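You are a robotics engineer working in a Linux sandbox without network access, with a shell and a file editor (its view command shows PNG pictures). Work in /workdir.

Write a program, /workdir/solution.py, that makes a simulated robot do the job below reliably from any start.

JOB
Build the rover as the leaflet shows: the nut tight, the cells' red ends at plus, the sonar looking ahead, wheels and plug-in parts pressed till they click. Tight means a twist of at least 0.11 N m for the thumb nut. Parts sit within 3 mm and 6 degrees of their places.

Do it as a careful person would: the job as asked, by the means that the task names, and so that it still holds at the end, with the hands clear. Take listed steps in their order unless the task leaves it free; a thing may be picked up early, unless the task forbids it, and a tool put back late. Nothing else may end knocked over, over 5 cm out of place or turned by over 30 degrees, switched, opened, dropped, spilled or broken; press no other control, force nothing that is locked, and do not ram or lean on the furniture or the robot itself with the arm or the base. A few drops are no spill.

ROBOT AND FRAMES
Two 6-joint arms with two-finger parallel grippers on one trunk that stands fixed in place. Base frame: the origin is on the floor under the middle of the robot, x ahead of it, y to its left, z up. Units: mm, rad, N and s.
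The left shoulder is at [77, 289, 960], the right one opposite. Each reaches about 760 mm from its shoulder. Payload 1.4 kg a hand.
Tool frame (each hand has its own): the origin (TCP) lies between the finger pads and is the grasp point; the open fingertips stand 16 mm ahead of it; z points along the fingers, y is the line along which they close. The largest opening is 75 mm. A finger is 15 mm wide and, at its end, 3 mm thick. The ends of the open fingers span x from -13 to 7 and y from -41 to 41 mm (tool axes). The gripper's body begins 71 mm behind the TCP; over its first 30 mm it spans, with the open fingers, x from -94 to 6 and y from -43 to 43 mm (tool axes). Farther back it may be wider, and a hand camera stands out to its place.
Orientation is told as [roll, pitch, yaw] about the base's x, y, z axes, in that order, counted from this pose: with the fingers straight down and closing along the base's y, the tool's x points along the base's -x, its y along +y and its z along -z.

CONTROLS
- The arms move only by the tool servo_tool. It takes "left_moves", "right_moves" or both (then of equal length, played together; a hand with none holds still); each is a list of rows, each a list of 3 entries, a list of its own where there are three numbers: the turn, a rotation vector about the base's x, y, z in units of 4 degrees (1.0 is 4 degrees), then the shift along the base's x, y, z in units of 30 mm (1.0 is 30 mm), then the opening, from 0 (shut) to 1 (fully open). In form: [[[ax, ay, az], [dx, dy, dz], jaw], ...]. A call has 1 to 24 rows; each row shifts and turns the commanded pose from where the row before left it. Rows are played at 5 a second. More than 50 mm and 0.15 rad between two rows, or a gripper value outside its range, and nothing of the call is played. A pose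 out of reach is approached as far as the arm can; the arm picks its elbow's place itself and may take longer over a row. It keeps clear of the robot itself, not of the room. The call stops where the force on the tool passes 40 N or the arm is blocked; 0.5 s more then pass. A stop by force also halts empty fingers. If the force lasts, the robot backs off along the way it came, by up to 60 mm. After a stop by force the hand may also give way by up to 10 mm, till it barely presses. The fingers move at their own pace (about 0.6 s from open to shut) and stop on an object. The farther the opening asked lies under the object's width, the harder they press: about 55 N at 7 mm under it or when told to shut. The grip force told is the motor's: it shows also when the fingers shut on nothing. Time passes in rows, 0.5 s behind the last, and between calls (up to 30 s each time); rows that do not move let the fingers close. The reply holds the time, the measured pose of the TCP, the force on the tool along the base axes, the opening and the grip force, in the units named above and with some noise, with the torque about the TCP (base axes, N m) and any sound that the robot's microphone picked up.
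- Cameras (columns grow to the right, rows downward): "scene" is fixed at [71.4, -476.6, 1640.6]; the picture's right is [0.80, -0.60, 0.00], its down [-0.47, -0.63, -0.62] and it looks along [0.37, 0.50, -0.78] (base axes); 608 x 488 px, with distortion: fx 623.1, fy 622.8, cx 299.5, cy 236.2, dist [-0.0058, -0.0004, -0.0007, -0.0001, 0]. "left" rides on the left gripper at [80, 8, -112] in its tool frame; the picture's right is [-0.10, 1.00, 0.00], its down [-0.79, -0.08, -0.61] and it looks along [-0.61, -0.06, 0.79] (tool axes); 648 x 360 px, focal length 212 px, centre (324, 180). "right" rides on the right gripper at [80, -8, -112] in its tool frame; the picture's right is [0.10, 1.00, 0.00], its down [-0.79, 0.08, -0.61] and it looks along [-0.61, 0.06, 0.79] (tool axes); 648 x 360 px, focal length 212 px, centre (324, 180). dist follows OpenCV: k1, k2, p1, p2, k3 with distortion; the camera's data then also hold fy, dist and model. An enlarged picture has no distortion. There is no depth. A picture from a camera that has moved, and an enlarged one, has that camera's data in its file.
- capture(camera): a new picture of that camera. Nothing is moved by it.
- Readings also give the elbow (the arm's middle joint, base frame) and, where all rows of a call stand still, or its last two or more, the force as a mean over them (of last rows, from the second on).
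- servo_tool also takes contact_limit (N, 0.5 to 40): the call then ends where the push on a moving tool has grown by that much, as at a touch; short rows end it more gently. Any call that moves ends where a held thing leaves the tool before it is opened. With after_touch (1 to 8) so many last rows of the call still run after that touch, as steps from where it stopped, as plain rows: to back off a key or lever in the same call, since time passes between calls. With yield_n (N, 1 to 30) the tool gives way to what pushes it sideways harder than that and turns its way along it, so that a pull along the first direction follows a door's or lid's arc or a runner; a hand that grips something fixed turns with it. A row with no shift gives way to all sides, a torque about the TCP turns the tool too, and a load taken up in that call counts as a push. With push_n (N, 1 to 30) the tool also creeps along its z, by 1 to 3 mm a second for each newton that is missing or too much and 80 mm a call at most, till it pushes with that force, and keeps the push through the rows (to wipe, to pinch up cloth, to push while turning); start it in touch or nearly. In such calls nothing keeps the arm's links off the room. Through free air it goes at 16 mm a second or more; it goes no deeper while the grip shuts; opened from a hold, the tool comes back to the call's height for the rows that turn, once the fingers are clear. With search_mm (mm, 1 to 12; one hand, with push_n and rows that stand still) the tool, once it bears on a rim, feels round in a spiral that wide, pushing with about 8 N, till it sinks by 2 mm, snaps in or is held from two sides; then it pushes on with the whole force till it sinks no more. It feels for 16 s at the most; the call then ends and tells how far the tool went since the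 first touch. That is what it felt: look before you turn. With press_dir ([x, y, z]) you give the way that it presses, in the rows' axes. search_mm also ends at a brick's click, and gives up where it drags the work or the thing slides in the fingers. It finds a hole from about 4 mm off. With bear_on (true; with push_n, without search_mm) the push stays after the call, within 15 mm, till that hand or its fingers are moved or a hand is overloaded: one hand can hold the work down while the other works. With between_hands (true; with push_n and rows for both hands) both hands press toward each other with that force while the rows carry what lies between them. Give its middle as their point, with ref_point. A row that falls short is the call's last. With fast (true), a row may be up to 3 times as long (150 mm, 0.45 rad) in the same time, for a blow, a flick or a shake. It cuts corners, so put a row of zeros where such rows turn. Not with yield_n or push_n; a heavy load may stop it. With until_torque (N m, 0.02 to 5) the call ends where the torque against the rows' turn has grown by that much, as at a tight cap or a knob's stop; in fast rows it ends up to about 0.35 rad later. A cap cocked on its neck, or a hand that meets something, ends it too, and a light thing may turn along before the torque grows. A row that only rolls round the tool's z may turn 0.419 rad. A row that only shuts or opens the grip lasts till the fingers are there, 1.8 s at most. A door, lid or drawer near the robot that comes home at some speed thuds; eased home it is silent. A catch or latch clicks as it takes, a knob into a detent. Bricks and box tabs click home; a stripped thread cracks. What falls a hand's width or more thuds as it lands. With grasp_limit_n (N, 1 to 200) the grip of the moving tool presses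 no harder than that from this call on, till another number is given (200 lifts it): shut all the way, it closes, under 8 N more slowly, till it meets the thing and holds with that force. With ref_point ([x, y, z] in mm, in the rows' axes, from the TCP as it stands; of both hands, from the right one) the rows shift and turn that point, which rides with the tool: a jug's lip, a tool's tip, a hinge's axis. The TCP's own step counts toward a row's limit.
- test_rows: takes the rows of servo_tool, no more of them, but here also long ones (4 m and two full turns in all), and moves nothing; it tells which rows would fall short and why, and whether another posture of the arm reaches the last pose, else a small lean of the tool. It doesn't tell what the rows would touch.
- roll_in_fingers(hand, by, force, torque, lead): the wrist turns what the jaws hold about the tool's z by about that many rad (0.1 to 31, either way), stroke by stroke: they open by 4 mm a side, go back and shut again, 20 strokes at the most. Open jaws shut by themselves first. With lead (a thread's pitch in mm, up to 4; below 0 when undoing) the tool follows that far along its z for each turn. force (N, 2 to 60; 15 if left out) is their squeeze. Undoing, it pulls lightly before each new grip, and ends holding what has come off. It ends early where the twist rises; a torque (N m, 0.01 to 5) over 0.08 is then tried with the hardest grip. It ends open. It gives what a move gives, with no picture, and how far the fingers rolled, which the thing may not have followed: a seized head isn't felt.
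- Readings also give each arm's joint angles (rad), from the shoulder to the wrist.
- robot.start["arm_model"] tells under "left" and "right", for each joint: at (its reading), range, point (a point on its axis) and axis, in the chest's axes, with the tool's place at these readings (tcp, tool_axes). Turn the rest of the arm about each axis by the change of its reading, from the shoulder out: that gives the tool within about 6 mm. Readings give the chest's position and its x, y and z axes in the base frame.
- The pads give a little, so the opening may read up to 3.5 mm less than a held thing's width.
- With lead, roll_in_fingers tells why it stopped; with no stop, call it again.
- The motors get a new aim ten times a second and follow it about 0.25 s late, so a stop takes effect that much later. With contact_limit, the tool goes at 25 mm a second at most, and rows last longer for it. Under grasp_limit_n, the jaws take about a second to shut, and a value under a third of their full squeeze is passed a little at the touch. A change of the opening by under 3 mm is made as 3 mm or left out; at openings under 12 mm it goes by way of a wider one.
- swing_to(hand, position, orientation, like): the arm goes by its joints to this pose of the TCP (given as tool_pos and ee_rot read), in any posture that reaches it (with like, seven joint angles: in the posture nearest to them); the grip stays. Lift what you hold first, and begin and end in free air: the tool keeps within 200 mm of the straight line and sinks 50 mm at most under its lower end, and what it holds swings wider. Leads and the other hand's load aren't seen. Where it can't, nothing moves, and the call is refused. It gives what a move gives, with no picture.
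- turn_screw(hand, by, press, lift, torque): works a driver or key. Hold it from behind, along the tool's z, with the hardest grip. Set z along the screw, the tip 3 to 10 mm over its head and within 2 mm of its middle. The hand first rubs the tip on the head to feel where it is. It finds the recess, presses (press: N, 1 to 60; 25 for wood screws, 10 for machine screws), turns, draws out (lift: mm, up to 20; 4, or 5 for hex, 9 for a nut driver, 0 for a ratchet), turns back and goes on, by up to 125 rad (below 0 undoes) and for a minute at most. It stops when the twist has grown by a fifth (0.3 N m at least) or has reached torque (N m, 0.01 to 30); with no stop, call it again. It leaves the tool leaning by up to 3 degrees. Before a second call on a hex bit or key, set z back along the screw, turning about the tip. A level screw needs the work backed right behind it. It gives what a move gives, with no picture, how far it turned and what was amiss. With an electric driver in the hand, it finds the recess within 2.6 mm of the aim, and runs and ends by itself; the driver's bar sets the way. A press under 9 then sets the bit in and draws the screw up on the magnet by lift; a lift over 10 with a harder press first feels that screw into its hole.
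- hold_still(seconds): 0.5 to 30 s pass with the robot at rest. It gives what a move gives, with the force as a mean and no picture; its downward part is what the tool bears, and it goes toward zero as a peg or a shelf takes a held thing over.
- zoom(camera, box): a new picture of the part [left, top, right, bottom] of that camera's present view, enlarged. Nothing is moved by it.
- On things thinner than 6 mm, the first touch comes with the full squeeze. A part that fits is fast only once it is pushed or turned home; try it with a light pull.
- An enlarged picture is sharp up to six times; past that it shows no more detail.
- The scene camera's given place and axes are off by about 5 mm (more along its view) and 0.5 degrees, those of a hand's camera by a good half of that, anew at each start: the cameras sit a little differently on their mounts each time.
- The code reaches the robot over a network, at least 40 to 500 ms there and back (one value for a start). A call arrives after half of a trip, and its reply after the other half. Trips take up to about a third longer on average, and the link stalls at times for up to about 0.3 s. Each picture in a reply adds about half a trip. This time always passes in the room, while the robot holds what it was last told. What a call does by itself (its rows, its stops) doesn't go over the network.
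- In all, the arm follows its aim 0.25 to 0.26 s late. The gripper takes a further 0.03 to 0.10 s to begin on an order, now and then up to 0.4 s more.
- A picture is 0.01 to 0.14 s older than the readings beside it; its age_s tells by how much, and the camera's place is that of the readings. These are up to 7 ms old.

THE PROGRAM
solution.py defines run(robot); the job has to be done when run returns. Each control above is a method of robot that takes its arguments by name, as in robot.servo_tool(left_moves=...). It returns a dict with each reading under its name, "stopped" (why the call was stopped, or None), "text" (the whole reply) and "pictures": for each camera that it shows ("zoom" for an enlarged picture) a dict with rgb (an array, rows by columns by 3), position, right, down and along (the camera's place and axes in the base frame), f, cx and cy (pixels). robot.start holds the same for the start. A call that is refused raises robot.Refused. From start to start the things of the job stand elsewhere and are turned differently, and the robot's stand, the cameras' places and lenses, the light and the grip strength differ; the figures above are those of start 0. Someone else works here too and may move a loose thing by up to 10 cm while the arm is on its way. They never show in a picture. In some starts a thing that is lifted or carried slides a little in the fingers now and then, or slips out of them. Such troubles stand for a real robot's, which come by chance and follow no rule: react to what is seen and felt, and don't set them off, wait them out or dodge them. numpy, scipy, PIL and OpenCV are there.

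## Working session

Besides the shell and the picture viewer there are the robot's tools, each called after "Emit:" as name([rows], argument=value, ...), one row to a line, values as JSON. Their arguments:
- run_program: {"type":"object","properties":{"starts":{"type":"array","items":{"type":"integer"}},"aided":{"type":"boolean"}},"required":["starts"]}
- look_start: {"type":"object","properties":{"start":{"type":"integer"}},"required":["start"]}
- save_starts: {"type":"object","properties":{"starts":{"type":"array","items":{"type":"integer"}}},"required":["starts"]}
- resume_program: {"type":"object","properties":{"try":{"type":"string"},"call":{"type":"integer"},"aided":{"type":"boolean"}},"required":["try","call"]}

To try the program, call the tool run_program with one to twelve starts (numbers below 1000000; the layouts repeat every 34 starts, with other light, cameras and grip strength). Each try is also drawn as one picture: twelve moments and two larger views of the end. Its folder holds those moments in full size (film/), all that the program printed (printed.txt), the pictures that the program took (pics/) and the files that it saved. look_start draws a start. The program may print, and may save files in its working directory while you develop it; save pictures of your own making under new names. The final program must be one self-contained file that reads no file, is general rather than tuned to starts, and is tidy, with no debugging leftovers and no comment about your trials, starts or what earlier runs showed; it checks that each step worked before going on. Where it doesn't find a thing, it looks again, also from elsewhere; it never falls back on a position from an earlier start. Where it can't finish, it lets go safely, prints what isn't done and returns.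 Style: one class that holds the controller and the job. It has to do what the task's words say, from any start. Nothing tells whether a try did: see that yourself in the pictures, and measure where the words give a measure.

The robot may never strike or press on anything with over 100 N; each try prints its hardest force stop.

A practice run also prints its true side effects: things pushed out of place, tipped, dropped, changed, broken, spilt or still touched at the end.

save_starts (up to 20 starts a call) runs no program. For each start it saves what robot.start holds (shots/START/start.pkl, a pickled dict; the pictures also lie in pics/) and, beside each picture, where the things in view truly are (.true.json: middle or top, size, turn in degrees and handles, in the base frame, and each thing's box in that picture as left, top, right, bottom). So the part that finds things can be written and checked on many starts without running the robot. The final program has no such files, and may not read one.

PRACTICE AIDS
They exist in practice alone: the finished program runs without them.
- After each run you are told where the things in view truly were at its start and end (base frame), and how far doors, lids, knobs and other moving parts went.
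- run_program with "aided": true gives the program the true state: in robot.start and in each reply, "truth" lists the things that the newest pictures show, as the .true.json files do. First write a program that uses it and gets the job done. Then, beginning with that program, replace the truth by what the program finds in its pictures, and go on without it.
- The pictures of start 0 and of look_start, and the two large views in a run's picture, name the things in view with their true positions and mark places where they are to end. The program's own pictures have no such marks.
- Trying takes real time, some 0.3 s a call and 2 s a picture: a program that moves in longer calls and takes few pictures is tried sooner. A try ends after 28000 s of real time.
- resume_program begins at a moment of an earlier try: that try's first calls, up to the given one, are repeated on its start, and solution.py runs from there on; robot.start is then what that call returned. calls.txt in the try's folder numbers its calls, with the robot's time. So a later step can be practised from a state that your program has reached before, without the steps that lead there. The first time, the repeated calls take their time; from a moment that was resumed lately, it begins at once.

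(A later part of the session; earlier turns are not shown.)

Emit:
run_program(starts=[27,28,32,33,34,35,36,39,45,56,59,63])

```text
start 27: the program ran to its end; ended at 2099 s after 1262 calls; force stops 0; side effects: none; picture: runs/071_start27/film.png
truly, at the start (base frame, mm): rover chassis middle [403.0, -76.0, 766.0], turned -88.0 degrees; gear motor middle [444.0, 35.0, 750.0], turned -101.0 degrees; gear motor middle [333.0, -275.0, 750.0], turned -113.0 degrees; motor clamp middle [321.0, 296.0, 746.0], turned -170.0 degrees; rover wheel middle [496.0, 276.0, 768.0], turned -152.0 degrees; round cell middle [478.0, 221.0, 755.0], turned -62.0 degrees; line sensor middle [522.0, -303.0, 747.0], turned 69.0 degrees; rover wheel middle [533.0, 205.0, 768.0], turned -152.0 degrees; round cell middle [442.0, 202.0, 755.0], turned -62.0 degrees; line sensor middle [378.0, -212.0, 747.0], turned -59.0 degrees; thumb nut middle [569.0, -29.0, 747.0], turned 46.0 degrees; rover controller middle [527.0, 91.0, 748.0], turned 160.0 degrees; radio module middle [347.0, -401.0, 748.0], turned 145.0 degrees; sonar module middle [517.0, -172.0, 750.0], turned -29.0 degrees; tail lamp middle [432.0, -312.0, 748.0], turned -101.0 degrees; small propeller middle [305.0, 545.0, 746.0], turned -86.0 degrees
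truly, at the end (base frame, mm): rover chassis middle [389.0, -116.0, 766.0], turned -88.0 degrees; gear motor middle [457.0, -78.0, 762.0], turned -83.0 degrees; gear motor middle [459.0, -149.0, 762.0], turned -88.0 degrees; motor clamp middle [458.0, -114.0, 774.0], turned 92.0 degrees; rover wheel middle [460.0, -173.0, 762.0], turned -178.0 degrees; round cell middle [408.0, -116.0, 761.0], turned -88.0 degrees; line sensor middle [284.0, -157.0, 765.0], turned 2.0 degrees; rover wheel middle [456.0, -54.0, 762.0], turned 2.0 degrees; round cell middle [366.0, -117.0, 761.0], turned -88.0 degrees; line sensor middle [281.0, -84.0, 765.0], turned 2.0 degrees; thumb nut middle [458.0, -114.0, 788.0], turned 114.0 degrees; rover controller middle [323.0, -99.0, 760.0], turned 92.0 degrees; radio module middle [325.0, -150.0, 760.0], turned 92.0 degrees; sonar module middle [278.0, -121.0, 766.0], turned -88.0 degrees; tail lamp middle [499.0, -112.0, 770.0], turned -163.0 degrees; small propeller middle [305.0, 545.0, 746.0], turned -86.0 degrees
Setback (mount the cell): the cell has been moved.
The rover is built.

start 28: the program ran to its end; ended at 1807 s after 1058 calls; force stops 0; side effects: none; picture: runs/071_start28/film.png
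truly, at the start (base frame, mm): rover chassis middle [403.0, -137.0, 766.0], turned -75.0 degrees; gear motor middle [388.0, 46.0, 750.0], turned -52.0 degrees; gear motor middle [331.0, -262.0, 750.0], turned -68.0 degrees; motor clamp middle [468.0, 32.0, 746.0], turned -100.0 degrees; rover wheel middle [491.0, 220.0, 768.0], turned 179.0 degrees; round cell middle [448.0, 180.0, 755.0], turned -91.0 degrees; line sensor middle [488.0, -353.0, 747.0], turned 45.0 degrees; rover wheel middle [490.0, 140.0, 768.0], turned 179.0 degrees; round cell middle [408.0, 181.0, 755.0], turned -91.0 degrees; line sensor middle [528.0, -297.0, 747.0], turned -93.0 degrees; thumb nut middle [531.0, -9.0, 747.0], turned 154.0 degrees; rover controller middle [360.0, -397.0, 748.0], turned -80.0 degrees; radio module middle [413.0, -388.0, 748.0], turned 27.0 degrees; sonar module middle [453.0, -277.0, 750.0], turned -31.0 degrees; tail lamp middle [510.0, -418.0, 748.0], turned -31.0 degrees; small propeller middle [305.0, 495.0, 746.0], turned -86.0 degrees
truly, at the end (base frame, mm): rover chassis middle [368.0, -130.0, 766.0], turned -91.0 degrees; gear motor middle [438.0, -166.0, 762.0], turned 85.0 degrees; gear motor middle [438.0, -95.0, 762.0], turned 90.0 degrees; motor clamp middle [438.0, -131.0, 774.0], turned -91.0 degrees; rover wheel middle [438.0, -190.0, 762.0], turned -180.0 degrees; round cell middle [388.0, -130.0, 761.0], turned -90.0 degrees; line sensor middle [488.0, -353.0, 747.0], turned 45.0 degrees; rover wheel middle [438.0, -71.0, 762.0], turned 0.0 degrees; round cell middle [346.0, -130.0, 761.0], turned -90.0 degrees; line sensor middle [528.0, -297.0, 747.0], turned -93.0 degrees; thumb nut middle [438.0, -131.0, 788.0], turned 150.0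 degrees; rover controller middle [303.0, -110.0, 760.0], turned -91.0 degrees; radio module middle [413.0, -388.0, 748.0], turned 27.0 degrees; sonar module middle [453.0, -277.0, 750.0], turned -31.0 degrees; tail lamp middle [510.0, -418.0, 748.0], turned -31.0 degrees; small propeller middle [305.0, 495.0, 746.0], turned -86.0 degrees
Setback (mount the cell): stopped in row 7 (left hand): the held thing left the tool; the commanded pose is now the measured one.
Setback (mount the cell): the cell slipped out of the fingers.
Setback (mount the controller): stopped in row 14 (right hand): the held thing left the tool; the commanded pose is now the measured one.
Setback (mount the controller): the controller slipped out of the fingers.
Setback (press the controller home): the controller needs a harder push.
Setback (press the controller home): the controller does not go home.
Setback (mount the controller): the controller cannot be taken as it was seen to lie.
Setback (press the controller home): the controller needs a harder push.
Setback (press the controller home): the controller does not go home.
Setback (mount the controller): the controller cannot be taken as it was seen to lie.
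Setback (press the controller home): the controller needs a harder push.
Setback (press the controller home): the controller does not go home.
Setback (mount the controller): the controller cannot be taken as it was seen to lie.
Setback (press the controller home): the controller needs a harder push.
Not done: press the controller home, and what follows that in the leaflet.

start 32: the program ran to its end; ended at 2318 s after 1249 calls; force stops 0; side effects: none; picture: runs/071_start32/film.png
truly, at the start (base frame, mm): rover chassis middle [453.0, -16.0, 766.0], turned -92.0 degrees; gear motor middle [353.0, 156.0, 750.0], turned -93.0 degrees; gear motor middle [294.0, -163.0, 750.0], turned -59.0 degrees; motor clamp middle [595.0, 349.0, 746.0], turned -119.0 degrees; rover wheel middle [498.0, 179.0, 768.0], turned 171.0 degrees; round cell middle [450.0, 146.0, 755.0], turned -99.0 degrees; line sensor middle [299.0, -71.0, 747.0], turned 84.0 degrees; rover wheel middle [485.0, 100.0, 768.0], turned 171.0 degrees; round cell middle [410.0, 153.0, 755.0], turned -99.0 degrees; line sensor middle [362.0, -209.0, 747.0], turned -144.0 degrees; thumb nut middle [569.0, 153.0, 747.0], turned -63.0 degrees; rover controller middle [522.0, -123.0, 748.0], turned 132.0 degrees; radio module middle [329.0, -301.0, 748.0], turned 148.0 degrees; sonar module middle [369.0, -146.0, 750.0], turned 98.0 degrees; tail lamp middle [459.0, -247.0, 748.0], turned 46.0 degrees; small propeller middle [305.0, 595.0, 746.0], turned -86.0 degrees
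truly, at the end (base frame, mm): rover chassis middle [379.0, -82.0, 766.0], turned -89.0 degrees; gear motor middle [449.0, -116.0, 762.0], turned 92.0 degrees; gear motor middle [447.0, -45.0, 762.0], turned 87.0 degrees; motor clamp middle [448.0, -81.0, 774.0], turned 91.0 degrees; rover wheel middle [449.0, -141.0, 762.0], turned -178.0 degrees; round cell middle [398.0, -82.0, 761.0], turned -88.0 degrees; line sensor middle [273.0, -122.0, 765.0], turned 1.0 degrees; rover wheel middle [447.0, -21.0, 762.0], turned 1.0 degrees; round cell middle [356.0, -83.0, 762.0], turned -88.0 degrees; line sensor middle [271.0, -48.0, 765.0], turned 1.0 degrees; thumb nut middle [448.0, -81.0, 788.0], turned -121.0 degrees; rover controller middle [313.0, -64.0, 760.0], turned -88.0 degrees; radio module middle [314.0, -115.0, 760.0], turned -88.0 degrees; sonar module middle [268.0, -85.0, 766.0], turned -88.0 degrees; tail lamp middle [489.0, -80.0, 770.0], turned -134.0 degrees; small propeller middle [305.0, 595.0, 746.0], turned -86.0 degrees
Setback (mount the line sensor): the line sensor is not where it was.
The rover is built.

start 33: the program ran to its end; ended at 2832 s after 1337 calls; force stops 0; side effects: none; picture: runs/071_start33/film.png
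truly, at the start (base frame, mm): rover chassis middle [488.0, -32.0, 766.0], turned -104.0 degrees; gear motor middle [445.0, 99.0, 750.0], turned -55.0 degrees; gear motor middle [363.0, -162.0, 750.0], turned -74.0 degrees; motor clamp middle [413.0, 294.0, 746.0], turned 100.0 degrees; rover wheel middle [600.0, 276.0, 768.0], turned 176.0 degrees; round cell middle [555.0, 239.0, 755.0], turned -94.0 degrees; line sensor middle [489.0, -190.0, 747.0], turned -77.0 degrees; rover wheel middle [594.0, 196.0, 768.0], turned 176.0 degrees; round cell middle [515.0, 242.0, 755.0], turned -94.0 degrees; line sensor middle [664.0, -324.0, 747.0], turned -126.0 degrees; thumb nut middle [604.0, 98.0, 747.0], turned 121.0 degrees; rover controller middle [444.0, -413.0, 748.0], turned 116.0 degrees; radio module middle [399.0, -276.0, 748.0], turned 32.0 degrees; sonar module middle [520.0, -403.0, 750.0], turned 12.0 degrees; tail lamp middle [666.0, -264.0, 748.0], turned -56.0 degrees; small propeller middle [355.0, 595.0, 746.0], turned -86.0 degrees
truly, at the end (base frame, mm): rover chassis middle [410.0, -169.0, 766.0], turned -90.0 degrees; gear motor middle [480.0, -134.0, 762.0], turned -91.0 degrees; gear motor middle [480.0, -205.0, 762.0], turned -77.0 degrees; motor clamp middle [480.0, -170.0, 774.0], turned -90.0 degrees; rover wheel middle [480.0, -109.0, 762.0], turned 0.0 degrees; round cell middle [430.0, -169.0, 762.0], turned -90.0 degrees; line sensor middle [304.0, -132.0, 765.0], turned -1.0 degrees; rover wheel middle [480.0, -229.0, 762.0], turned 180.0 degrees; round cell middle [388.0, -169.0, 761.0], turned -90.0 degrees; line sensor middle [304.0, -206.0, 765.0], turned -1.0 degrees; thumb nut middle [480.0, -169.0, 788.0], turned 46.0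 degrees; rover controller middle [345.0, -149.0, 760.0], turned 90.0 degrees; radio module middle [345.0, -200.0, 760.0], turned 90.0 degrees; sonar module middle [300.0, -169.0, 766.0], turned -90.0 degrees; tail lamp middle [521.0, -169.0, 770.0], turned -116.0 degrees; small propeller middle [355.0, 595.0, 746.0], turned -86.0 degrees
The rover is built.

start 34: the program ran to its end; ended at 2382 s after 1422 calls; force stops 0; side effects: none; picture: runs/071_start34/film.png
truly, at the start (base frame, mm): rover chassis middle [507.0, 52.0, 766.0], turned -86.0 degrees; gear motor middle [324.0, 139.0, 750.0], turned -94.0 degrees; gear motor middle [442.0, -109.0, 750.0], turned -83.0 degrees; motor clamp middle [496.0, 405.0, 746.0], turned 164.0 degrees; rover wheel middle [604.0, 314.0, 768.0], turned 172.0 degrees; round cell middle [556.0, 280.0, 755.0], turned -98.0 degrees; line sensor middle [515.0, -271.0, 747.0], turned 39.0 degrees; rover wheel middle [592.0, 235.0, 768.0], turned 172.0 degrees; round cell middle [517.0, 286.0, 755.0], turned -98.0 degrees; line sensor middle [657.0, -219.0, 747.0], turned -36.0 degrees; thumb nut middle [552.0, 157.0, 747.0], turned 19.0 degrees; rover controller middle [457.0, -218.0, 748.0], turned -76.0 degrees; radio module middle [442.0, -38.0, 748.0], turned 40.0 degrees; sonar module middle [510.0, -75.0, 750.0], turned 175.0 degrees; tail lamp middle [593.0, -98.0, 748.0], turned -86.0 degrees; wheel rest middle [563.0, 279.0, 747.0], turned -98.0 degrees
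truly, at the end (base frame, mm): rover chassis middle [407.0, -160.0, 766.0], turned -90.0 degrees; gear motor middle [477.0, -125.0, 762.0], turned -90.0 degrees; gear motor middle [477.0, -196.0, 762.0], turned -153.0 degrees; motor clamp middle [477.0, -161.0, 774.0], turned -91.0 degrees; rover wheel middle [477.0, -101.0, 762.0], turned 0.0 degrees; round cell middle [427.0, -161.0, 761.0], turned -90.0 degrees; line sensor middle [301.0, -123.0, 765.0], turned 179.0 degrees; rover wheel middle [477.0, -220.0, 762.0], turned -180.0 degrees; round cell middle [385.0, -160.0, 761.0], turned -90.0 degrees; line sensor middle [301.0, -197.0, 765.0], turned -91.0 degrees; thumb nut middle [477.0, -161.0, 788.0], turned -62.0 degrees; rover controller middle [342.0, -140.0, 760.0], turned -91.0 degrees; radio module middle [342.0, -191.0, 760.0], turned 90.0 degrees; sonar module middle [297.0, -160.0, 766.0], turned -90.0 degrees; tail lamp middle [518.0, -161.0, 770.0], turned 137.0 degrees; small propeller middle [355.0, 645.0, 746.0], turned -86.0 degrees
The rover is built.

start 35: the program ran to its end; ended at 2039 s after 1033 calls; force stops 0; side effects: none; picture: runs/071_start35/film.png
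truly, at the start (base frame, mm): rover chassis middle [449.0, 46.0, 766.0], turned -91.0 degrees; gear motor middle [341.0, 212.0, 750.0], turned -61.0 degrees; gear motor middle [392.0, -56.0, 750.0], turned -79.0 degrees; motor clamp middle [414.0, 174.0, 746.0], turned -146.0 degrees; rover wheel middle [492.0, 364.0, 768.0], turned -157.0 degrees; round cell middle [468.0, 311.0, 755.0], turned -67.0 degrees; line sensor middle [282.0, -159.0, 747.0], turned -102.0 degrees; rover wheel middle [523.0, 291.0, 768.0], turned -157.0 degrees; round cell middle [432.0, 296.0, 755.0], turned -67.0 degrees; line sensor middle [499.0, 169.0, 747.0], turned 34.0 degrees; thumb nut middle [544.0, 171.0, 747.0], turned -36.0 degrees; rover controller middle [457.0, -244.0, 748.0], turned -98.0 degrees; radio module middle [287.0, -93.0, 748.0], turned -170.0 degrees; sonar module middle [449.0, -66.0, 750.0], turned 36.0 degrees; tail lamp middle [336.0, -213.0, 748.0], turned 176.0 degrees; small propeller middle [305.0, 645.0, 746.0], turned -86.0 degrees
truly, at the end (base frame, mm): rover chassis middle [375.0, 97.0, 766.0], turned -90.0 degrees; gear motor middle [444.0, 133.0, 762.0], turned -90.0 degrees; gear motor middle [445.0, 63.0, 762.0], turned -90.0 degrees; motor clamp middle [444.0, 98.0, 774.0], turned 90.0 degrees; rover wheel middle [444.0, 158.0, 762.0], turned 0.0 degrees; round cell middle [395.0, 98.0, 761.0], turned -90.0 degrees; line sensor middle [268.0, 134.0, 765.0], turned 0.0 degrees; rover wheel middle [445.0, 38.0, 762.0], turned -179.0 degrees; round cell middle [353.0, 97.0, 761.0], turned -89.0 degrees; line sensor middle [269.0, 60.0, 765.0], turned 0.0 degrees; thumb nut middle [445.0, 98.0, 788.0], turned 24.0 degrees; rover controller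 middle [310.0, 117.0, 760.0], turned -89.0 degrees; radio module middle [310.0, 66.0, 760.0], turned 90.0 degrees; sonar module middle [265.0, 97.0, 766.0], turned -90.0 degrees; tail lamp middle [486.0, 98.0, 770.0], turned 1.0 degrees; small propeller middle [305.0, 645.0, 746.0], turned -86.0 degrees
Setback (mount the gear motor): stopped in row 8 (left hand): the held thing left the tool; the commanded pose is now the measured one.
Setback (mount the gear motor): the gear motor slipped out of the fingers.
The rover is built.

start 36: the program ran to its end; ended at 3705 s after 1824 calls; force stops 0; side effects: liner sonar is still touched; picture: runs/071_start36/film.png
truly, at the start (base frame, mm): rover chassis middle [505.0, 75.0, 766.0], turned -92.0 degrees; gear motor middle [341.0, 243.0, 750.0], turned -95.0 degrees; gear motor middle [391.0, -98.0, 750.0], turned -116.0 degrees; motor clamp middle [486.0, 464.0, 746.0], turned -35.0 degrees; rover wheel middle [538.0, 331.0, 768.0], turned 174.0 degrees; round cell middle [493.0, 295.0, 755.0], turned -96.0 degrees; line sensor middle [330.0, -93.0, 747.0], turned -11.0 degrees; rover wheel middle [530.0, 251.0, 768.0], turned 174.0 degrees; round cell middle [453.0, 299.0, 755.0], turned -96.0 degrees; line sensor middle [308.0, -171.0, 747.0], turned -102.0 degrees; thumb nut middle [543.0, 181.0, 747.0], turned -108.0 degrees; rover controller middle [671.0, -197.0, 748.0], turned 175.0 degrees; radio module middle [491.0, -316.0, 748.0], turned 84.0 degrees; sonar module middle [371.0, -194.0, 750.0], turned 63.0 degrees; tail lamp middle [470.0, -104.0, 748.0], turned 56.0 degrees; small propeller middle [355.0, 695.0, 746.0], turned -86.0 degrees
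truly, at the end (base frame, mm): rover chassis middle [456.0, -184.0, 766.0], turned 89.0 degrees; gear motor middle [386.0, -219.0, 762.0], turned 88.0 degrees; gear motor middle [387.0, -148.0, 762.0], turned 89.0 degrees; motor clamp middle [387.0, -182.0, 774.0], turned -91.0 degrees; rover wheel middle [385.0, -243.0, 762.0], turned 179.0 degrees; round cell middle [478.0, -184.0, 761.0], turned 90.0 degrees; line sensor middle [563.0, -149.0, 765.0], turned -91.0 degrees; round cell middle [436.0, -184.0, 761.0], turned 89.0 degrees; line sensor middle [562.0, -223.0, 765.0], turned 89.0 degrees; rover controller middle [521.0, -205.0, 760.0], turned -91.0 degrees; radio module middle [522.0, -154.0, 760.0], turned 89.0 degrees; sonar module middle [403.0, 64.0, 774.0], turned 151.0 degrees; tail lamp middle [345.0, -182.0, 770.0], turned -171.0 degrees; wheel rest middle [499.0, 295.0, 747.0], turned -96.0 degrees; small propeller middle [355.0, 695.0, 746.0], turned -86.0 degrees; small propeller middle [407.0, 695.0, 746.0], turned -89.0 degrees
Setback (bring the chassis within reach): the sonar is not where it was.
Setback (press the wheels home): a wheel is not pressed home.
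Setback (press the wheels home): a wheel is not pressed home.
Setback (press the wheels home): the wheel is not in its seat.
Setback (mount the wheel): the wheel is not where it was.
 "/workdir/lib.py", line 982, in follow
    self.send([(arm, self.commands(arm, path))], still)
    ~~~~~~~~~^^^^^^^^^^^^^^^^^^^^^^^^^^^^^^^^^^^^^^^^^^ "/workdir/lib.py", line 915, in send
    self.note(self.robot.servo_tool(**moves, **options))
    ~~~~~~~~~^^^^^^^^^^^^^^^^^^^^^^^^^^^^^^^^^^^^^^^^^^^ "/workdir/devbot.py", line 31, in note
    if reply['clock']>self.cap: raise TimeoutError('cap')
                                ^^^^^^^^^^^^^^^^^^^^^^^^^
TimeoutError: cap

start 39: the program ran to its end; ended at 2265 s after 1195 calls; force stops 0; side effects: none; picture: runs/071_start39/film.png
truly, at the start (base frame, mm): rover chassis middle [435.0, -28.0, 766.0], turned 178.0 degrees; gear motor middle [294.0, -1.0, 750.0], turned -118.0 degrees; gear motor middle [291.0, -248.0, 750.0], turned -103.0 degrees; motor clamp middle [353.0, 247.0, 746.0], turned 41.0 degrees; rover wheel middle [538.0, 229.0, 768.0], turned -179.0 degrees; round cell middle [497.0, 188.0, 755.0], turned -89.0 degrees; line sensor middle [475.0, -246.0, 747.0], turned -111.0 degrees; rover wheel middle [539.0, 149.0, 768.0], turned -179.0 degrees; round cell middle [457.0, 188.0, 755.0], turned -89.0 degrees; line sensor middle [353.0, -148.0, 747.0], turned -103.0 degrees; thumb nut middle [563.0, 54.0, 747.0], turned -87.0 degrees; rover controller middle [552.0, -72.0, 748.0], turned -35.0 degrees; radio module middle [399.0, -259.0, 748.0], turned 70.0 degrees; sonar module middle [331.0, -438.0, 750.0], turned -1.0 degrees; tail lamp middle [354.0, -203.0, 748.0], turned -30.0 degrees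; small propeller middle [305.0, 545.0, 746.0], turned -86.0 degrees
truly, at the end (base frame, mm): rover chassis middle [374.0, -74.0, 766.0], turned -90.0 degrees; gear motor middle [444.0, -38.0, 762.0], turned -90.0 degrees; gear motor middle [444.0, -109.0, 762.0], turned -88.0 degrees; motor clamp middle [444.0, -74.0, 774.0], turned -90.0 degrees; rover wheel middle [444.0, -133.0, 762.0], turned -180.0 degrees; round cell middle [394.0, -74.0, 761.0], turned -89.0 degrees; line sensor middle [268.0, -112.0, 765.0], turned -180.0 degrees; rover wheel middle [443.0, -14.0, 762.0], turned 1.0 degrees; round cell middle [352.0, -74.0, 762.0], turned -89.0 degrees; line sensor middle [268.0, -38.0, 765.0], turned 89.0 degrees; thumb nut middle [444.0, -73.0, 788.0], turned -174.0 degrees; rover controller middle [309.0, -54.0, 760.0], turned 90.0 degrees; radio module middle [309.0, -105.0, 760.0], turned 90.0 degrees; sonar module middle [264.0, -75.0, 766.0], turned -90.0 degrees; tail lamp middle [485.0, -73.0, 770.0], turned -120.0 degrees; small propeller middle [305.0, 545.0, 746.0], turned -86.0 degrees
The rover is built.

start 45: the program ran to its end; ended at 1951 s after 1121 calls; force stops 0; side effects: none; picture: runs/071_start45/film.png
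truly, at the start (base frame, mm): rover chassis middle [400.0, 99.0, 766.0], turned -79.0 degrees; gear motor middle [337.0, 282.0, 750.0], turned -80.0 degrees; gear motor middle [291.0, -18.0, 750.0], turned -59.0 degrees; motor clamp middle [682.0, 367.0, 746.0], turned -120.0 degrees; rover wheel middle [490.0, 419.0, 768.0], turned 175.0 degrees; round cell middle [445.0, 383.0, 755.0], turned -95.0 degrees; line sensor middle [462.0, 206.0, 747.0], turned -54.0 degrees; rover wheel middle [483.0, 339.0, 768.0], turned 175.0 degrees; round cell middle [405.0, 386.0, 755.0], turned -95.0 degrees; line sensor middle [464.0, -111.0, 747.0], turned -90.0 degrees; thumb nut middle [549.0, 228.0, 747.0], turned 139.0 degrees; rover controller middle [472.0, -264.0, 748.0], turned 39.0 degrees; radio module middle [515.0, -141.0, 748.0], turned -27.0 degrees; sonar module middle [525.0, -84.0, 750.0], turned -62.0 degrees; tail lamp middle [612.0, -154.0, 748.0], turned 108.0 degrees; small propeller middle [305.0, 695.0, 746.0], turned -86.0 degrees
truly, at the end (base frame, mm): rover chassis middle [378.0, 116.0, 766.0], turned -88.0 degrees; gear motor middle [446.0, 154.0, 762.0], turned -90.0 degrees; gear motor middle [449.0, 83.0, 762.0], turned -88.0 degrees; motor clamp middle [447.0, 119.0, 774.0], turned 92.0 degrees; rover wheel middle [449.0, 59.0, 762.0], turned -178.0 degrees; round cell middle [397.0, 116.0, 761.0], turned -88.0 degrees; line sensor middle [273.0, 74.0, 765.0], turned 92.0 degrees; rover wheel middle [445.0, 178.0, 762.0], turned 2.0 degrees; round cell middle [355.0, 115.0, 761.0], turned -88.0 degrees; line sensor middle [270.0, 148.0, 765.0], turned -178.0 degrees; thumb nut middle [447.0, 118.0, 788.0], turned 22.0 degrees; rover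 controller middle [312.0, 133.0, 760.0], turned 92.0 degrees; radio module middle [314.0, 82.0, 760.0], turned 92.0 degrees; sonar module middle [267.0, 111.0, 766.0], turned -88.0 degrees; tail lamp middle [488.0, 120.0, 770.0], turned -52.0 degrees; wheel rest middle [452.0, 382.0, 747.0], turned -95.0 degrees
Setback (mount the sonar): the chassis is not where it was.
Setback (mount the sonar): the chassis is not where it was.
The rover is built.

start 56: the program ran to its end; ended at 2068 s after 1240 calls; force stops 0; side effects: none; picture: runs/071_start56/film.png
truly, at the start (base frame, mm): rover chassis middle [392.0, -53.0, 766.0], turned -91.0 degrees; gear motor middle [340.0, 52.0, 750.0], turned -100.0 degrees; gear motor middle [326.0, -165.0, 750.0], turned -108.0 degrees; motor clamp middle [324.0, 246.0, 746.0], turned 63.0 degrees; rover wheel middle [473.0, 241.0, 768.0], turned -167.0 degrees; round cell middle [442.0, 193.0, 755.0], turned -77.0 degrees; line sensor middle [468.0, -286.0, 747.0], turned 141.0 degrees; rover wheel middle [491.0, 163.0, 768.0], turned -167.0 degrees; round cell middle [403.0, 184.0, 755.0], turned -77.0 degrees; line sensor middle [273.0, -185.0, 747.0], turned 165.0 degrees; thumb nut middle [557.0, 7.0, 747.0], turned -156.0 degrees; rover controller middle [421.0, -142.0, 748.0], turned -173.0 degrees; radio module middle [598.0, -263.0, 748.0], turned -164.0 degrees; sonar module middle [515.0, -177.0, 750.0], turned -133.0 degrees; tail lamp middle [333.0, -324.0, 748.0], turned -99.0 degrees; wheel rest middle [448.0, 194.0, 747.0], turned -77.0 degrees
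truly, at the end (base frame, mm): rover chassis middle [384.0, -115.0, 766.0], turned -103.0 degrees; gear motor middle [459.0, -95.0, 762.0], turned -101.0 degrees; gear motor middle [444.0, -164.0, 762.0], turned -151.0 degrees; motor clamp middle [451.0, -130.0, 774.0], turned -103.0 degrees; rover wheel middle [464.0, -71.0, 762.0], turned -12.0 degrees; round cell middle [403.0, -119.0, 761.0], turned -102.0 degrees; line sensor middle [272.0, -128.0, 765.0], turned 78.0 degrees; rover wheel middle [439.0, -188.0, 762.0], turned 168.0 degrees; round cell middle [362.0, -110.0, 761.0], turned -102.0 degrees; line sensor middle [288.0, -55.0, 765.0], turned -12.0 degrees; thumb nut middle [452.0, -130.0, 788.0], turned -161.0 degrees; rover controller middle [324.0, -81.0, 760.0], turned -102.0 degrees; sonar module middle [276.0, -91.0, 766.0], turned -102.0 degrees; tail lamp middle [492.0, -139.0, 770.0], turned -98.0 degrees; small propeller middle [305.0, 545.0, 746.0], turned -86.0 degrees; small propeller middle [357.0, 545.0, 746.0], turned -89.0 degrees
Setback (mount the gear motor): the chassis is not where it was.
The rover is built.

start 59: the program ran to its end; ended at 2741 s after 1495 calls; force stops 0; side effects: none; picture: runs/071_start59/film.png
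truly, at the start (base frame, mm): rover chassis middle [434.0, 59.0, 766.0], turned -91.0 degrees; gear motor middle [355.0, 204.0, 750.0], turned -67.0 degrees; gear motor middle [460.0, -50.0, 750.0], turned -90.0 degrees; motor clamp middle [419.0, 265.0, 746.0], turned 126.0 degrees; rover wheel middle [595.0, 318.0, 768.0], turned -178.0 degrees; round cell middle [554.0, 277.0, 755.0], turned -88.0 degrees; line sensor middle [434.0, -140.0, 747.0], turned -77.0 degrees; rover wheel middle [597.0, 238.0, 768.0], turned -178.0 degrees; round cell middle [514.0, 276.0, 755.0], turned -88.0 degrees; line sensor middle [608.0, -16.0, 747.0], turned 94.0 degrees; thumb nut middle [531.0, 152.0, 747.0], turned -67.0 degrees; rover controller middle [584.0, -179.0, 748.0], turned -147.0 degrees; radio module middle [636.0, -299.0, 748.0], turned -13.0 degrees; sonar module middle [490.0, -128.0, 750.0], turned 139.0 degrees; tail lamp middle [372.0, -128.0, 748.0], turned -150.0 degrees; small propeller middle [355.0, 645.0, 746.0], turned -86.0 degrees
truly, at the end (base frame, mm): rover chassis middle [408.0, -159.0, 766.0], turned -89.0 degrees; gear motor middle [477.0, -122.0, 762.0], turned -88.0 degrees; gear motor middle [478.0, -193.0, 762.0], turned -119.0 degrees; motor clamp middle [477.0, -158.0, 774.0], turned -89.0 degrees; rover wheel middle [479.0, -217.0, 762.0], turned -179.0 degrees; line sensor middle [301.0, -124.0, 765.0], turned -89.0 degrees; rover wheel middle [476.0, -98.0, 762.0], turned 1.0 degrees; round cell middle [385.0, -160.0, 761.0], turned -88.0 degrees; line sensor middle [302.0, -198.0, 765.0], turned 2.0 degrees; thumb nut middle [477.0, -158.0, 788.0], turned 159.0 degrees; rover controller middle [342.0, -141.0, 760.0],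 turned 91.0 degrees; radio module middle [343.0, -192.0, 760.0], turned 91.0 degrees; sonar module middle [297.0, -162.0, 766.0], turned -89.0 degrees; tail lamp middle [518.0, -157.0, 770.0], turned -44.0 degrees; small propeller middle [355.0, 645.0, 746.0], turned -86.0 degrees; small propeller middle [407.0, 645.0, 746.0], turned -89.0 degrees
Setback (mount the cell): the cell is not where it was.
Setback (mount the line sensor): stopped in row 8 (right hand): the held thing left the tool; the commanded pose is now the measured one.
Setback (mount the line sensor): the line sensor slipped out of the fingers.
Setback (mount the sonar): stopped in row 7 (left hand): the held thing left the tool; the commanded pose is now the measured one.
Setback (mount the sonar): the sonar slipped out of the fingers.
Setback (mount the sonar): the sonar is not where it was.
Setback (mount the sonar): the sonar is not where it was.
The rover is built.

start 63: the program ran to its end; ended at 1929 s after 1229 calls; force stops 0; side effects: none; picture: runs/071_start63/film.png
truly, at the start (base frame, mm): rover chassis middle [369.0, -121.0, 766.0], turned -95.0 degrees; gear motor middle [461.0, -12.0, 750.0], turned -109.0 degrees; gear motor middle [340.0, -223.0, 750.0], turned -90.0 degrees; motor clamp middle [380.0, 4.0, 746.0], turned -31.0 degrees; rover wheel middle [481.0, 266.0, 768.0], turned 173.0 degrees; round cell middle [434.0, 231.0, 755.0], turned -97.0 degrees; line sensor middle [282.0, -214.0, 747.0], turned 103.0 degrees; rover wheel middle [471.0, 186.0, 768.0], turned 173.0 degrees; round cell middle [395.0, 236.0, 755.0], turned -97.0 degrees; line sensor middle [518.0, -251.0, 747.0], turned 126.0 degrees; thumb nut middle [516.0,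 11.0, 747.0], turned 153.0 degrees; rover controller middle [559.0, -186.0, 748.0], turned -67.0 degrees; radio module middle [541.0, -48.0, 748.0], turned -16.0 degrees; sonar module middle [409.0, -408.0, 750.0], turned -117.0 degrees; tail lamp middle [396.0, -240.0, 748.0], turned 167.0 degrees; small propeller middle [305.0, 545.0, 746.0], turned -86.0 degrees
truly, at the end (base frame, mm): rover chassis middle [349.0, -126.0, 766.0], turned -94.0 degrees; gear motor middle [416.0, -167.0, 762.0], turned 176.0 degrees; motor clamp middle [418.0, -131.0, 774.0], turned 86.0 degrees; round cell middle [369.0, -128.0, 761.0], turned -94.0 degrees; line sensor middle [246.0, -82.0, 765.0], turned -94.0 degrees; rover wheel middle [423.0, -72.0, 762.0], turned -4.0 degrees; round cell middle [327.0, -125.0, 761.0], turned -93.0 degrees; line sensor middle [241.0, -156.0, 765.0], turned -94.0 degrees; thumb nut middle [419.0, -131.0, 788.0], turned 83.0 degrees; rover controller middle [285.0, -102.0, 760.0], turned -94.0 degrees; radio module middle [282.0, -153.0, 760.0], turned 86.0 degrees; sonar module middle [239.0, -119.0, 766.0], turned -94.0 degrees; tail lamp middle [460.0, -134.0, 770.0], turned -79.0 degrees; small propeller middle [305.0, 545.0, 746.0], turned -86.0 degrees; small propeller middle [357.0, 545.0, 746.0], turned -89.0 degrees; small propeller middle [409.0, 545.0, 746.0], turned -95.0 degrees
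Setback (mount the gear motor): stopped in row 9 (right hand): the held thing left the tool; the commanded pose is now the measured one.
Setback (mount the gear motor): the gear motor slipped out of the fingers.
The rover is built.
```

```bash
cd /workdir && wc -l src/*.py && grep -h " setback \|thud\|pop\|halted" runs/071_start28/log.txt
```

```text
    68 src/a_geom.py
    78 src/b_shapes.py
   143 src/c_models.py
   176 src/d_vision.py
    52 src/d_wtints.py
   229 src/e_arm.py
   398 src/f_motion.py
   194 src/g_see.py
   202 src/g_survey.py
   121 src/h_plan.py
   110 src/h_station.py
   352 src/i_handle.py
   233 src/j_steps.py
   159 src/k_job.py
  2515 total
1105.0 halted stopped in row 7 (left hand): the held thing left the tool; the commanded pose is now the measured one [array([ 0.2,  0.4, -0.9])]
1107.1 setback stopped in row 7 (left hand): the held thing left the tool; the commanded pose is now the measured one
1109.1 setback the cell slipped out of the fingers
1205.2 halted stopped in row 14 (right hand): the held thing left the tool; the commanded pose is now the measured one [array([-1.2, -0.3, -0.9])]
1207.4 setback stopped in row 14 (right hand): the held thing left the tool; the commanded pose is now the measured one
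1209.3 setback the controller slipped out of the fingers
1414.9 setback the controller needs a harder push
1466.3 setback the controller does not go home
1472.7 setback the controller cannot be taken as it was seen to lie
1538.4 setback the controller needs a harder push
1591.1 setback the controller does not go home
1596.5 setback the controller cannot be taken as it was seen to lie
1667.1 setback the controller needs a harder push
1718.2 setback the controller does not go home
1724.0 setback the controller cannot be taken as it was seen to lie
1794.6 setback the controller needs a harder push
```

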